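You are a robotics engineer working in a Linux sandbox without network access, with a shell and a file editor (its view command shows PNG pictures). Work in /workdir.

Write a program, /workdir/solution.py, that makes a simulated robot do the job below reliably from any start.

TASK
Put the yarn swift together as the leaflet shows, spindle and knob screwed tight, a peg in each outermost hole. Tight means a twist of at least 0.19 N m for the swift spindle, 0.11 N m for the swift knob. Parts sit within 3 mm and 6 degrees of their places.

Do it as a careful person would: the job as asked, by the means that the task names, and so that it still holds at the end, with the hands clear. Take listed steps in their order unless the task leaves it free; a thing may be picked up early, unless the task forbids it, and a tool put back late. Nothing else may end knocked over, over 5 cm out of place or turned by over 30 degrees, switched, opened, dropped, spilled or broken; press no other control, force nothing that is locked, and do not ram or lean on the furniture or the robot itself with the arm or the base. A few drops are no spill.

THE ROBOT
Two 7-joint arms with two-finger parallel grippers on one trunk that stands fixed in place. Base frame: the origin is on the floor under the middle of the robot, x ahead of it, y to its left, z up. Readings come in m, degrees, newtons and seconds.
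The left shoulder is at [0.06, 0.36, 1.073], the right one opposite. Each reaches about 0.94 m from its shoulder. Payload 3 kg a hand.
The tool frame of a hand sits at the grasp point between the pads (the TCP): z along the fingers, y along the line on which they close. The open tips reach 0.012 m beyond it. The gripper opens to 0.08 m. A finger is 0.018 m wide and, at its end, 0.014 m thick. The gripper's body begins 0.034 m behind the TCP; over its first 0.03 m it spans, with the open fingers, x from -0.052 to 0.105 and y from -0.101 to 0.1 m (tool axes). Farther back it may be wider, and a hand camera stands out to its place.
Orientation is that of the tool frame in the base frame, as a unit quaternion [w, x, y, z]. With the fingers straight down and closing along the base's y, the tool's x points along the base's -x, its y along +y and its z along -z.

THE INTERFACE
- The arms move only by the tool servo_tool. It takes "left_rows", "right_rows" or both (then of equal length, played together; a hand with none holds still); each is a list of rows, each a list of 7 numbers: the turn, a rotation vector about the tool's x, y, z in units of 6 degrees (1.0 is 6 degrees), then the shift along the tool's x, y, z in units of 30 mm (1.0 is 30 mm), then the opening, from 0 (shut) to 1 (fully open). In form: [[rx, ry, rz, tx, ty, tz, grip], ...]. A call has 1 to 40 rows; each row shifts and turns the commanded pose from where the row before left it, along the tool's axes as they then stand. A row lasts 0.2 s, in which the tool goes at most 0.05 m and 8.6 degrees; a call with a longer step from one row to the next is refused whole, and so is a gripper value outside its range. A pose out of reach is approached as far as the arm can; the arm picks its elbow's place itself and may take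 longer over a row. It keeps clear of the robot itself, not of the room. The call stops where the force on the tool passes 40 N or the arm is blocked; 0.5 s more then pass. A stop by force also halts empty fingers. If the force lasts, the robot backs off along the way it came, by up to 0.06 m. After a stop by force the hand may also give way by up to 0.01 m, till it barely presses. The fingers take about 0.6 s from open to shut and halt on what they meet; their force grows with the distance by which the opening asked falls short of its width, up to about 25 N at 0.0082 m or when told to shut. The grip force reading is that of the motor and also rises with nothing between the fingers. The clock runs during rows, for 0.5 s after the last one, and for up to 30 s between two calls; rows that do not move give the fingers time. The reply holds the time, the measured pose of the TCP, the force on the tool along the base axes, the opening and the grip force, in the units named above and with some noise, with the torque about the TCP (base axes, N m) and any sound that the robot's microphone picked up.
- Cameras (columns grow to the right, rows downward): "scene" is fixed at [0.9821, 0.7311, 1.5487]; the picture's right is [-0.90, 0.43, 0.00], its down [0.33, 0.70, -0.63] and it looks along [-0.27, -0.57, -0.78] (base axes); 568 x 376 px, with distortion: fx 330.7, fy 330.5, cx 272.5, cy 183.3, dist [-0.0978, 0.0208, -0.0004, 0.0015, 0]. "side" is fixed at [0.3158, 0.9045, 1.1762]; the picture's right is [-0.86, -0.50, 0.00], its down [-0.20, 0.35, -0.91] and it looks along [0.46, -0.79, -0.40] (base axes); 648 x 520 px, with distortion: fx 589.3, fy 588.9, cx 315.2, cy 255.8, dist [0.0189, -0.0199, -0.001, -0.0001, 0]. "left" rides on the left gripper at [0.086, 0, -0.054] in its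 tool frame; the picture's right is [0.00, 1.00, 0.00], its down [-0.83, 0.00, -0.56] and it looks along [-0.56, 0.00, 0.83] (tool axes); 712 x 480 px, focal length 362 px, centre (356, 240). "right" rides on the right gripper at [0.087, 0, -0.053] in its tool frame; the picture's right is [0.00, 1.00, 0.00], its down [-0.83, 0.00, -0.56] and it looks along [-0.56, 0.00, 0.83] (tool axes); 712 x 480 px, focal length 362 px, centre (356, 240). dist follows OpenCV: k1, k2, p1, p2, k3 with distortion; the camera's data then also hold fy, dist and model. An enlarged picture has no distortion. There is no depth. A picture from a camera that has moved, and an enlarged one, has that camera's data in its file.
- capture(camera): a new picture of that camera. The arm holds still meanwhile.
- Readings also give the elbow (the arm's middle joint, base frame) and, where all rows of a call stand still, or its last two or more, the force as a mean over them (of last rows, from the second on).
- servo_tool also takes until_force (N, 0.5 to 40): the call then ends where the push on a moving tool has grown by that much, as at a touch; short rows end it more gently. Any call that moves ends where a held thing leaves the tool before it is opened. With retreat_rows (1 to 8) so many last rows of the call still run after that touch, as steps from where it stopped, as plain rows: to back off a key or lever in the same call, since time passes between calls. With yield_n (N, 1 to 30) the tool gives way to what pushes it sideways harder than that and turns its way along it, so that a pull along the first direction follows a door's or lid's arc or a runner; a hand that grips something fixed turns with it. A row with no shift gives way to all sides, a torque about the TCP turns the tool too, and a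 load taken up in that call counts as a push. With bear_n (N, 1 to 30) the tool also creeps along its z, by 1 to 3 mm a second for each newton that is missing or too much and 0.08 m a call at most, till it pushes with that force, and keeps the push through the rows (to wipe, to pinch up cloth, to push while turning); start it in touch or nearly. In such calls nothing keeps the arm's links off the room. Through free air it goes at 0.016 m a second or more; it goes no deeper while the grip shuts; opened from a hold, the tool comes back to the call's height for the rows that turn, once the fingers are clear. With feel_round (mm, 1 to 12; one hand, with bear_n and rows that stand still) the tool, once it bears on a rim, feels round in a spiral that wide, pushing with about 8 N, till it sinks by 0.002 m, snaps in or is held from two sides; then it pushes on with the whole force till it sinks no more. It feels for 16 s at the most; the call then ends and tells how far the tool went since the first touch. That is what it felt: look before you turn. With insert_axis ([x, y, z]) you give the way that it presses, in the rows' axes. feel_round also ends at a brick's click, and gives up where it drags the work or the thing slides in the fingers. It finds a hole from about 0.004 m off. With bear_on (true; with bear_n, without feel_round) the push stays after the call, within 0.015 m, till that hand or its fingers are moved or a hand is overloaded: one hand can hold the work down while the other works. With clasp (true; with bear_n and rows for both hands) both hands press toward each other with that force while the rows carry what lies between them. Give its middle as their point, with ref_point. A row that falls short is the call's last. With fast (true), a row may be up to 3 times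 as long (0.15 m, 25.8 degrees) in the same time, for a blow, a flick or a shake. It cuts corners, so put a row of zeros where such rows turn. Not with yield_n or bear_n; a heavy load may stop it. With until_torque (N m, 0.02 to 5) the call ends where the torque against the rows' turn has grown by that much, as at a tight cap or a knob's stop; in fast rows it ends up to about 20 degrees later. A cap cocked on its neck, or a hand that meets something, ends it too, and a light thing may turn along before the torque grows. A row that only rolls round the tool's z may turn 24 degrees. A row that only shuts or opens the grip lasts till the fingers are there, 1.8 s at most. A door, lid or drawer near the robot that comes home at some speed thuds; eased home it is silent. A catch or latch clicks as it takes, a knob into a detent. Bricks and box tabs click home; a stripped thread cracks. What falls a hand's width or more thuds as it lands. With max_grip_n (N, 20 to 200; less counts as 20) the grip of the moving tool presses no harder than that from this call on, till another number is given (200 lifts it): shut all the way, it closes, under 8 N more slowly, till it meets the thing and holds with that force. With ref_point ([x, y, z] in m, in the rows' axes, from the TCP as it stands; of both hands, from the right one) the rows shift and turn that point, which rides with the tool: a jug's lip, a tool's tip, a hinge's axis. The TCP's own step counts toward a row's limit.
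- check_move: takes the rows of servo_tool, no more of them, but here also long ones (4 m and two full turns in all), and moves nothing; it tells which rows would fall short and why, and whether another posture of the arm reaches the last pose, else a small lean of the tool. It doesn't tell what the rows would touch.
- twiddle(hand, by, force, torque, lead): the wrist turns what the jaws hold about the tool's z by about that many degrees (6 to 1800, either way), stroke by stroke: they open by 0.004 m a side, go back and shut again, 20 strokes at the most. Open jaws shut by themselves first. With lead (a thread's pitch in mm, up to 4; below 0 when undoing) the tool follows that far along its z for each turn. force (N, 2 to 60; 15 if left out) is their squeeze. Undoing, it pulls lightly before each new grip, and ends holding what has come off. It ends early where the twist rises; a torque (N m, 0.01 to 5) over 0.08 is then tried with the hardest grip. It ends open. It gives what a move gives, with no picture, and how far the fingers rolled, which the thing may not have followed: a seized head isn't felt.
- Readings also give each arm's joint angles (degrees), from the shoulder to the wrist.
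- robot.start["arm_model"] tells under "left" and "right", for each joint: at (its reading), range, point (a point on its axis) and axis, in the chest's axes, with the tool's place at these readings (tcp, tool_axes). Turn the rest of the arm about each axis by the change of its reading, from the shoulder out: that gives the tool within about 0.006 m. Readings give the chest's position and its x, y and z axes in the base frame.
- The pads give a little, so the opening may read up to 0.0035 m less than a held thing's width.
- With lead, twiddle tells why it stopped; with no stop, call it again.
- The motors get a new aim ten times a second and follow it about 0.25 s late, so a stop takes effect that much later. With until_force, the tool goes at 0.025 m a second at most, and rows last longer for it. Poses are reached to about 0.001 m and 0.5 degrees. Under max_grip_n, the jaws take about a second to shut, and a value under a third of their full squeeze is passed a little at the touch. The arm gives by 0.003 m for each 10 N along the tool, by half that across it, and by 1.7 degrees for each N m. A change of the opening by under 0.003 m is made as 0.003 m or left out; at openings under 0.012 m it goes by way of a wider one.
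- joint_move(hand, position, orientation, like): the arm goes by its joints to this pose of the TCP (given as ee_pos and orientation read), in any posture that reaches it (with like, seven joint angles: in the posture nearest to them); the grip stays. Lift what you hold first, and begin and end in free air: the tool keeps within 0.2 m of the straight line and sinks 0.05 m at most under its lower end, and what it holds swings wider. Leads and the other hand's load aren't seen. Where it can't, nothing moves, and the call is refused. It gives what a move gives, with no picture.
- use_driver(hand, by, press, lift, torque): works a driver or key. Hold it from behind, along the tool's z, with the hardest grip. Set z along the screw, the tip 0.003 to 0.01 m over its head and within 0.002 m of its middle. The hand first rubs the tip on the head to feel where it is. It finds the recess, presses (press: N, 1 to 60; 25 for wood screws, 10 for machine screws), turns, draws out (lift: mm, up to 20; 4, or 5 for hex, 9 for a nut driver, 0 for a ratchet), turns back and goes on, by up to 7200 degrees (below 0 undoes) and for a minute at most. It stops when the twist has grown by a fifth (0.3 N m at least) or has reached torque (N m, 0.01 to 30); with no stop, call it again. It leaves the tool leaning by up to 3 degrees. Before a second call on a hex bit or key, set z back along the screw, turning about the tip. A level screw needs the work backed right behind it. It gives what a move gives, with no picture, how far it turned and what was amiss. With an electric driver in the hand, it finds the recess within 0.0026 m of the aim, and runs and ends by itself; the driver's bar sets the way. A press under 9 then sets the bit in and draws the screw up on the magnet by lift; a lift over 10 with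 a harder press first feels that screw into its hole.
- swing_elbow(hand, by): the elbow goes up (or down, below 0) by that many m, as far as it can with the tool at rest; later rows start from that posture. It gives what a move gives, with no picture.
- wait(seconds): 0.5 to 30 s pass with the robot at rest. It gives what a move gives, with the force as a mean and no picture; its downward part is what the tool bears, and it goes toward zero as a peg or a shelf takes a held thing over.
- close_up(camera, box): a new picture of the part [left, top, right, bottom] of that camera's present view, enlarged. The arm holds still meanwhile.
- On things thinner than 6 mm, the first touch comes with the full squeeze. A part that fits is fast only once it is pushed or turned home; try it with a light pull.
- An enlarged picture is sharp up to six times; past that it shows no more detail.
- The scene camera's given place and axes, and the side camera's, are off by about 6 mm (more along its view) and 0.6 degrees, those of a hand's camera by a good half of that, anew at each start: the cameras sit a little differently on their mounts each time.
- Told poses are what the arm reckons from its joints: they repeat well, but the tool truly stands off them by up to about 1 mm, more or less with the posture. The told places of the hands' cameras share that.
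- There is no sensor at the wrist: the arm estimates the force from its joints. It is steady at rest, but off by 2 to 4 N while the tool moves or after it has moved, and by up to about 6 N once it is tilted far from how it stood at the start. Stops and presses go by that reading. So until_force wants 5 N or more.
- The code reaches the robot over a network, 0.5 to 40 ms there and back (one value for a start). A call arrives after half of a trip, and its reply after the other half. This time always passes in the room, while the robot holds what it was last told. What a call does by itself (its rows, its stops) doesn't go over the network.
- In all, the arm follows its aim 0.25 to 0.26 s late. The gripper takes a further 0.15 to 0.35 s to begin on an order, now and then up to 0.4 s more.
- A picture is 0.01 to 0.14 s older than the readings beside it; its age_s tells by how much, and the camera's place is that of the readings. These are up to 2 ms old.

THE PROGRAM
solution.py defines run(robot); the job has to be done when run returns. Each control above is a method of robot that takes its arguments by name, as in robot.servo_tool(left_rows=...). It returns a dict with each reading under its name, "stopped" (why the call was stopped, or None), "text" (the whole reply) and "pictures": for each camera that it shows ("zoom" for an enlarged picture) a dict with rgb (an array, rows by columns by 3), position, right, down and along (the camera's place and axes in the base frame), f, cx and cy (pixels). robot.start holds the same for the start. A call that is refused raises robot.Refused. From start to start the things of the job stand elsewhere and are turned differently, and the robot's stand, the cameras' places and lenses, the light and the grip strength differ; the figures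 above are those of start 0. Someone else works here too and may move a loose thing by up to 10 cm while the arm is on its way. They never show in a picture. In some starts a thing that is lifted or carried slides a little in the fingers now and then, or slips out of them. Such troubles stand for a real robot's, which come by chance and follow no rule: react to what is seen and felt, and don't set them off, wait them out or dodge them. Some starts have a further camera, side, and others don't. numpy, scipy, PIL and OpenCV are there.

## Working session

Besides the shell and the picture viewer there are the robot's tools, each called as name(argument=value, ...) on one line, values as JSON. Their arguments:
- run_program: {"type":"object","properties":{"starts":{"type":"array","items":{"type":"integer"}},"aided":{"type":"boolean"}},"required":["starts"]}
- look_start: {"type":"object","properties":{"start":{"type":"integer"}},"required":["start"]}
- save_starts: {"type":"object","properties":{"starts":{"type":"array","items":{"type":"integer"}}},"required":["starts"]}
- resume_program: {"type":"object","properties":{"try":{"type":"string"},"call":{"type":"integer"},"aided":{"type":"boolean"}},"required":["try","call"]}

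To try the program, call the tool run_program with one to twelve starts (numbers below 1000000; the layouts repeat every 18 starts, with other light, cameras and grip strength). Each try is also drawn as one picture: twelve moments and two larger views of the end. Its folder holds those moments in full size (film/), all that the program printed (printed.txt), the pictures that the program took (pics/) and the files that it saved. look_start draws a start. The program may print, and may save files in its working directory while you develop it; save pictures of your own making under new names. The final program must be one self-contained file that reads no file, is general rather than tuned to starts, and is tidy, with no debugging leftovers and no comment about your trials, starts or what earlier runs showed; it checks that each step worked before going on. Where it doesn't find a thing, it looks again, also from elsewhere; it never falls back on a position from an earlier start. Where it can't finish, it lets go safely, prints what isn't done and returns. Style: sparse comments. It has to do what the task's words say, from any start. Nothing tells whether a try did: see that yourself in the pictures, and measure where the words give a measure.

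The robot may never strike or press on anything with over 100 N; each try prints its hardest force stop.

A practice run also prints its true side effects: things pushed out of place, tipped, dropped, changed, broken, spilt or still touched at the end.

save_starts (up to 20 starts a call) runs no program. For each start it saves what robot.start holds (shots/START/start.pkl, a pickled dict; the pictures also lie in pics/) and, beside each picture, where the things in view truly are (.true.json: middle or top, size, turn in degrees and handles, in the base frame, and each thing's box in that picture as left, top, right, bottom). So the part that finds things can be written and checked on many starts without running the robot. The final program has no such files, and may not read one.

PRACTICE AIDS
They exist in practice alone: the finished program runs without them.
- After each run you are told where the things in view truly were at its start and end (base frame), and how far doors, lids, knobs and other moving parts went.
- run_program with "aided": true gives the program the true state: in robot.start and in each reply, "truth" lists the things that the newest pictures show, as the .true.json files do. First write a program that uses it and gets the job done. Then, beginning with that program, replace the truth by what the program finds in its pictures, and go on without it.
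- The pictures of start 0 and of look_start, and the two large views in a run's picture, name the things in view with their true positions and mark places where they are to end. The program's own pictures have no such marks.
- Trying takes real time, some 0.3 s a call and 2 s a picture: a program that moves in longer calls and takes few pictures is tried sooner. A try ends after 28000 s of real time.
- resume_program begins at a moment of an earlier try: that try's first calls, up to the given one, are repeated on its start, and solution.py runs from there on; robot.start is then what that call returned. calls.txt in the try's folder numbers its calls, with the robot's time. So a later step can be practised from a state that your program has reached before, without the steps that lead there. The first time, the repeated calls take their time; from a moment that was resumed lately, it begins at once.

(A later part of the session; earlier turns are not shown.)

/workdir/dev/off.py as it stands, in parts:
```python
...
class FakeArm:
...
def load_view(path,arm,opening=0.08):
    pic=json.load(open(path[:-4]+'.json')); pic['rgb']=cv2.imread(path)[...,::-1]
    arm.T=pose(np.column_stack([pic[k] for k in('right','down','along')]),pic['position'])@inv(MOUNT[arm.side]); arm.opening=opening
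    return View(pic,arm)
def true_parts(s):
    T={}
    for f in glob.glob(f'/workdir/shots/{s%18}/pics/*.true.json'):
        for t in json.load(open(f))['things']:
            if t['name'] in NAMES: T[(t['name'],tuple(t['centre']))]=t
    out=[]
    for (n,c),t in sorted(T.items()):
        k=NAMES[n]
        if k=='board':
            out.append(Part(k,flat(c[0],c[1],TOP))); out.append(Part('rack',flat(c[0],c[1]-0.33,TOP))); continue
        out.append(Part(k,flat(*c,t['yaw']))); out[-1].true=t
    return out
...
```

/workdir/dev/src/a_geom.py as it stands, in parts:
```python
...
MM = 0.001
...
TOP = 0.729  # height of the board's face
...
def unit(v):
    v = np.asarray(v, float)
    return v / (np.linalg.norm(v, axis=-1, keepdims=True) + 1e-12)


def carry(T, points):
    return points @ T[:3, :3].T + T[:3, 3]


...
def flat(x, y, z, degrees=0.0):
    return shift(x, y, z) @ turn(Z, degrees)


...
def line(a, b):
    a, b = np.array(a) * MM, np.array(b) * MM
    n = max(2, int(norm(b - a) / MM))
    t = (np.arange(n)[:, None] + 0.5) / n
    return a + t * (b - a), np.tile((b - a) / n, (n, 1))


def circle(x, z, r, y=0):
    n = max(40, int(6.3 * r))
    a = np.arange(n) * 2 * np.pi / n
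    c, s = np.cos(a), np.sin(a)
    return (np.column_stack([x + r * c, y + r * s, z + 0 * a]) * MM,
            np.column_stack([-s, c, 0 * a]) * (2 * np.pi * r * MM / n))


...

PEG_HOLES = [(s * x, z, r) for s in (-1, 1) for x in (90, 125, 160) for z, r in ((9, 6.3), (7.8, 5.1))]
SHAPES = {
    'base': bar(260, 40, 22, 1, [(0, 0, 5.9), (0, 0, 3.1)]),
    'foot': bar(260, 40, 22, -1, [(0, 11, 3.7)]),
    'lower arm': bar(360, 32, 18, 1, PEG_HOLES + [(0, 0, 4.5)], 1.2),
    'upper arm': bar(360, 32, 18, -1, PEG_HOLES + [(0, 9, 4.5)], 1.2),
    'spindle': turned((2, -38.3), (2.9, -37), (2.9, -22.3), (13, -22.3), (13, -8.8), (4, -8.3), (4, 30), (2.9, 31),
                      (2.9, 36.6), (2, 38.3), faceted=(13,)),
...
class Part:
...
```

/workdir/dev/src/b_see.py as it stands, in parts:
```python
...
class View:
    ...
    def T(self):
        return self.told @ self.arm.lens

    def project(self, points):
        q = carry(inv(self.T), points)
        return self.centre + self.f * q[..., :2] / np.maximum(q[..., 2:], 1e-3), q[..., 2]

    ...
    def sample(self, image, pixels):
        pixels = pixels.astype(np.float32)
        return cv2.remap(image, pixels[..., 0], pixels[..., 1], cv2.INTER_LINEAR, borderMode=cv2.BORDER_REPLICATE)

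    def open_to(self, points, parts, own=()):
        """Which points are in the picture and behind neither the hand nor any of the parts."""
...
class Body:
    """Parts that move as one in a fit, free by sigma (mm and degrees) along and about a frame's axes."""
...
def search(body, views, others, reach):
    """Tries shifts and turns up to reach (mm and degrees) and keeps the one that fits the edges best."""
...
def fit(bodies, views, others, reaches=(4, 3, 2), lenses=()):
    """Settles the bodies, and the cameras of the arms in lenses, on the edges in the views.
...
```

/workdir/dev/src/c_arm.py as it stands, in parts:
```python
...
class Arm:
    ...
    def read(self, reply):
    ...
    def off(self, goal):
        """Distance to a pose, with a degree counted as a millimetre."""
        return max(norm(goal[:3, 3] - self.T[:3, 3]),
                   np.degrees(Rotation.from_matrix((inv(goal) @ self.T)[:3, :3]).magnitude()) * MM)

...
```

View /workdir/view/s.png

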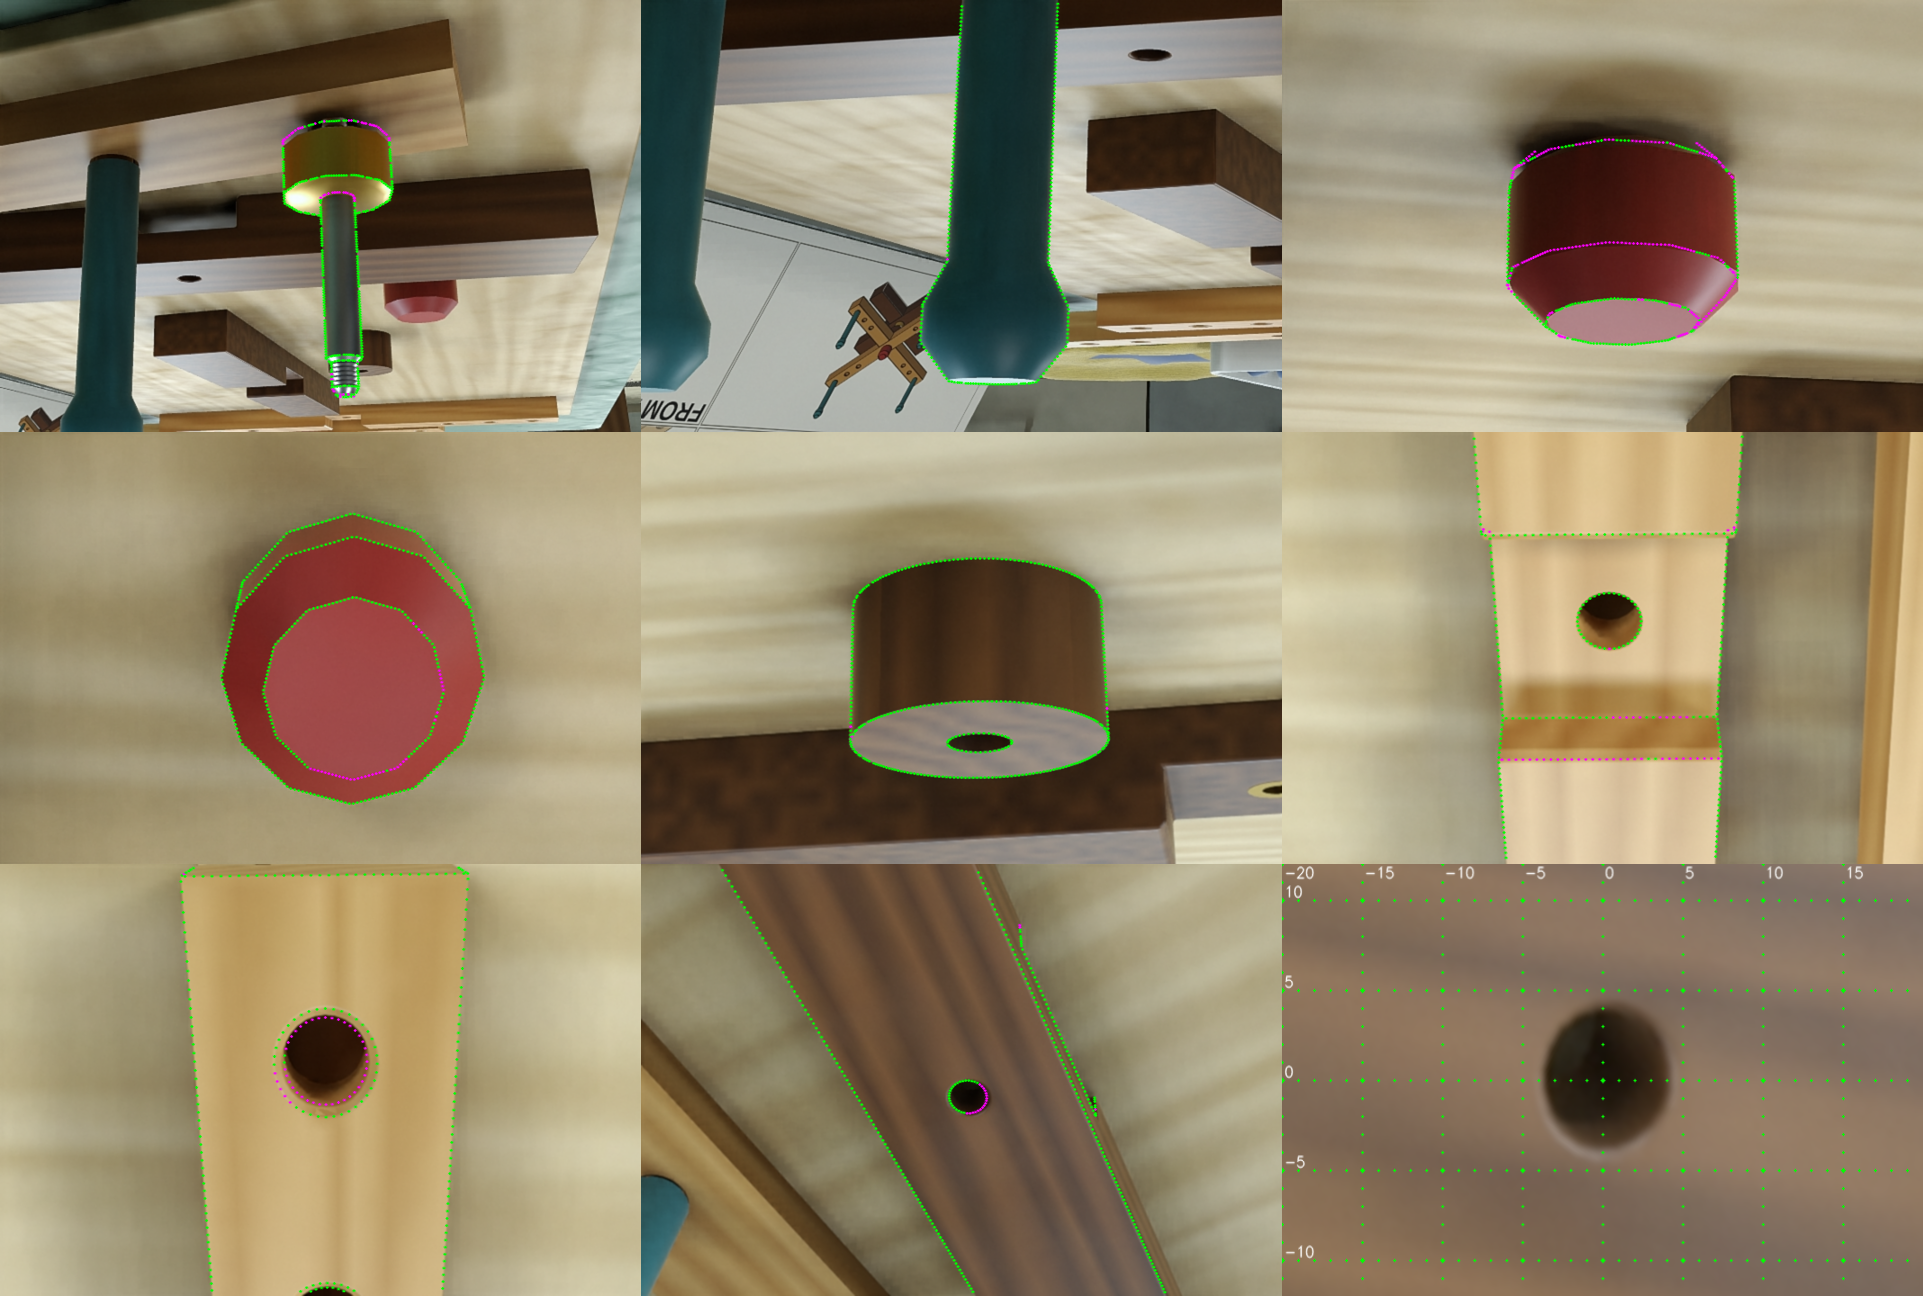

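```bash
cd /workdir; python3 - <<'E'
s=open('dev/src/a_geom.py').read()
s=s.replace("((9, 6.3), (7.8, 5.1))","((9, 6.3), (8, 5.3))").replace("[(0, 11, 3.7)]","[(0, 11, 3.9)]").replace("(13, -22.3)","(13, -21.9)")
s=s.replace("4.5)], 1.2)","4.5)], 1.0)")
open('dev/src/a_geom.py','w').write(s)
E
cat > dev/t5.py <<'E'
exec(open('/workdir/dev/off.py').read())
D={}
rng=np.random.default_rng(0)
for s in range(18):
    for side in('left','right'):
        parts=true_parts(s); a=FakeArm(side); v=load_view(f'shots/{s}/pics/000_{side}.png',a)
        g=[p for p in parts if p.kind not in('spindle',)]
        b=Body(g,[5,5,5,1,1,1]); search(b,[v],[],[10,10,0,0,0,1]); c=fit([b],[v],[],(6,4,3,2,2))
        if c[0][0]<0.7: print(s,side,'bad',c); continue
        board=[p for p in parts if p.kind=='board'][0]
        def col(P,own):
            P=P[v.open_to(P,g,own)]
            return v.sample(v.rgb,v.project(P)[0][None])[0] if len(P) else np.zeros((0,3))
        U=lambda n,*h: rng.uniform(-1,1,(n,3))*h
        c=col(carry(board.T,U(1500,0.19,0.36,0)),[]); ref=np.median(c,0)
        if side=='left': print(s,ref)
        def add(k,c): D.setdefault(k,[]).append(np.log((c+6)/(ref+6)))
        add('board',c)
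        add('table',col(carry(board.T,U(100,0.015,0.3,0)+[-0.225,0,0]),[]))
        add('table',col(carry(board.T,U(100,0.15,0.015,0)+[0,-0.4,0]),[]))
        for p in parts:
            k=p.kind
            if k in('base','foot'): add(k,col(carry(p.T,np.vstack([U(60,0.045,0.016,0)+[x,0,0.011] for x in(-0.08,0.08)])),[p]))
            if 'arm' in k:
                add('arm',col(carry(p.T,np.vstack([U(40,0.07,0.003,0)+[x,y,0.009] for x in(-0.1,0.1) for y in(-0.011,0.011)])),[p]))
                add('hole',col(carry(p.T,np.vstack([U(5,0.002,0.002,0)+[x*MM,0,0.009] for x,_,_ in PEG_HOLES])),[p]))
            if k=='ring' and p.true['tilt']==0:
                t=rng.uniform(0,6.3,80); add(k,col(carry(p.T,np.column_stack([0.011*np.cos(t),0.011*np.sin(t),0.01+0*t])),[p]))
            if k=='knob': add(k,col(carry(p.T,U(80,0.008,0.008,0)+[0,0,0.011]),[p]))
            if k=='peg': add(k,col(carry(p.T,U(30,0,0,0.03)+[0,0,0.005])+0.012*unit(v.T[:3,3]-p.p),[]))
            if k=='spindle' and p.true['tilt']>50:
                px=v.project(p.p[None])[0][0].astype(int)
                if (px>25).all() and (px<v.size-25).all():
                    w=v.rgb[px[1]-25:px[1]+25,px[0]-25:px[0]+25].reshape(-1,3); L=np.log((w+6)/(ref+6))
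                    add('collar',w[np.argsort(L[:,2]-L[:,1])[:150]])
D={k:np.vstack(x) for k,x in D.items()}
cols={'board':(180,220,230),'table':(80,200,80),'base':(40,60,140),'foot':(140,60,140),'ring':(255,0,255),'arm':(0,140,255),'hole':(255,255,255),'knob':(0,0,255),'peg':(255,200,0),'collar':(0,255,255)}
im=np.zeros((640,1920,3),np.uint8)
for k,L in D.items():
    lum,a,b=L.mean(1),L[:,0]-L[:,1],L[:,1]-L[:,2]
    print(f'{k:7}',len(L),*[np.percentile(x,[2,15,50,85,98]).round(2) for x in(lum,a,b)])
    for i in rng.permutation(len(L))[:1800]:
        for o,(x,y) in enumerate(((a[i]*230+280,400-b[i]*230),(a[i]*230+280,100-lum[i]*200),(b[i]*230+240,100-lum[i]*200))):
            cv2.circle(im,(int(x)+640*o,int(y)),1,cols[k],-1)
for o,(x,y) in enumerate(((280,400),(280,100),(240,100))):
    for d in np.arange(-2,2.1,0.5):
        cv2.line(im,(640*o+int(x+d*230),0),(640*o+int(x+d*230),640),(70,70,70)) if 0<x+d*230<640 else 0
        yy=int(y+d*(230 if o==0 else 200)); cv2.line(im,(640*o,yy),(640*o+639,yy),(70,70,70))
cv2.imwrite('view/s.png',im)
E
rm view/s.png; python3 dev/t5.py
```

```text
0 [153.869 128.487  87.202]
1 [188.39  175.804 147.825]
2 [181.057 166.782 133.856]
3 [185.21  161.579 125.237]
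4 [190.446 149.032  99.625]
5 [201.797 166.504 120.018]
6 [184.157 161.58  122.512]Traceback (most recent call last):
  File "/workdir/dev/t5.py", line 10, in <module>
    board=[p for p in parts if p.kind=='board'][0]
          ~~~~~~~~~~~~~~~~~~~~~~~~~~~~~~~~~~~~~^^^
IndexError: list index out of range
```

View /workdir/view/s.png

```text
The path /workdir/view/s.png does not exist. Please provide a valid path.
```

```bash
cd /workdir; python3 - <<'E'
s=open('dev/off.py').read()
s=s.replace("""        if k=='board':
            out.append(Part(k,flat(c[0],c[1],TOP))); out.append(Part('rack',flat(c[0],c[1]-0.33,TOP))); continue""","""        if k=='board': continue
        if k=='base': out+=[Part('board',flat(c[0],c[1],TOP)),Part('rack',flat(c[0],c[1]-0.33,TOP))]""")
open('dev/off.py','w').write(s)
E
python3 dev/t5.py
```

```text
0 [153.854 128.487  87.23 ]
1 [188.39  175.804 147.825]
2 [181.057 166.782 133.856]
3 [185.21  161.568 125.192]
4 [190.251 149.036  99.596]
5 [201.803 166.504 120.018]
6 [184.167 161.58  122.512]
7 [174.903 146.906 107.205]
8 [183.146 169.006 134.245]
9 left bad [(np.float64(0.6913580750570316), 2425)]
10 left bad [(np.float64(0.5541920240838628), 2177)]
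11 left bad [(np.float64(0.5865510081707234), 2166)]
12 [154.285 129.211  93.243]
13 [170.953 150.974 110.347]
14 [187.222 168.987 136.85 ]
15 left bad [(np.float64(0.602497928278036), 2064)]
16 [162.211 154.905 124.916]
17 [179.002 156.467 113.318]
board   22808 [-0.62 -0.19 -0.    0.08  0.13] [-0.03 -0.02 -0.    0.02  0.09] [-0.08 -0.04 -0.01  0.05  0.12]
table   3540 [-0.57 -0.31 -0.23 -0.13 -0.08] [-0.38 -0.35 -0.32 -0.29  0.05] [-0.17 -0.14 -0.12 -0.09  0.1 ]
foot    3210 [-0.94 -0.81 -0.56 -0.25 -0.15] [-0.02  0.01  0.15  0.24  0.29] [-0.23 -0.19 -0.07  0.08  0.15]
arm     3702 [-0.22 -0.14 -0.05  0.01  0.08] [0.05 0.07 0.09 0.11 0.15] [-0.01  0.04  0.1   0.16  0.23]
hole    1333 [-1.95 -1.63 -1.38 -1.12 -0.94] [0.26 0.34 0.39 0.46 0.55] [0.32 0.43 0.56 0.73 0.91]
ring    960 [-0.85 -0.71 -0.56 -0.44 -0.34] [0.07 0.1  0.17 0.22 0.25] [-0.15 -0.13 -0.07  0.02  0.1 ]
base    2686 [-0.75 -0.58 -0.41 -0.25 -0.16] [-0.02  0.    0.06  0.12  0.19] [-0.25 -0.21 -0.15 -0.1  -0.  ]
knob    2034 [-0.72 -0.67 -0.55 -0.41 -0.3 ] [0.37 0.54 0.71 0.82 0.86] [-0.27 -0.23 -0.18 -0.15 -0.06]
peg     2314 [-1.17 -1.06 -0.95 -0.78 -0.54] [-0.81 -0.76 -0.7  -0.63 -0.55] [-0.3  -0.26 -0.23 -0.19 -0.16]
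collar  3750 [-1.6  -1.39 -1.13 -0.85 -0.62] [0.12 0.16 0.25 0.34 0.41] [0.7  0.83 0.96 1.16 1.35]
```

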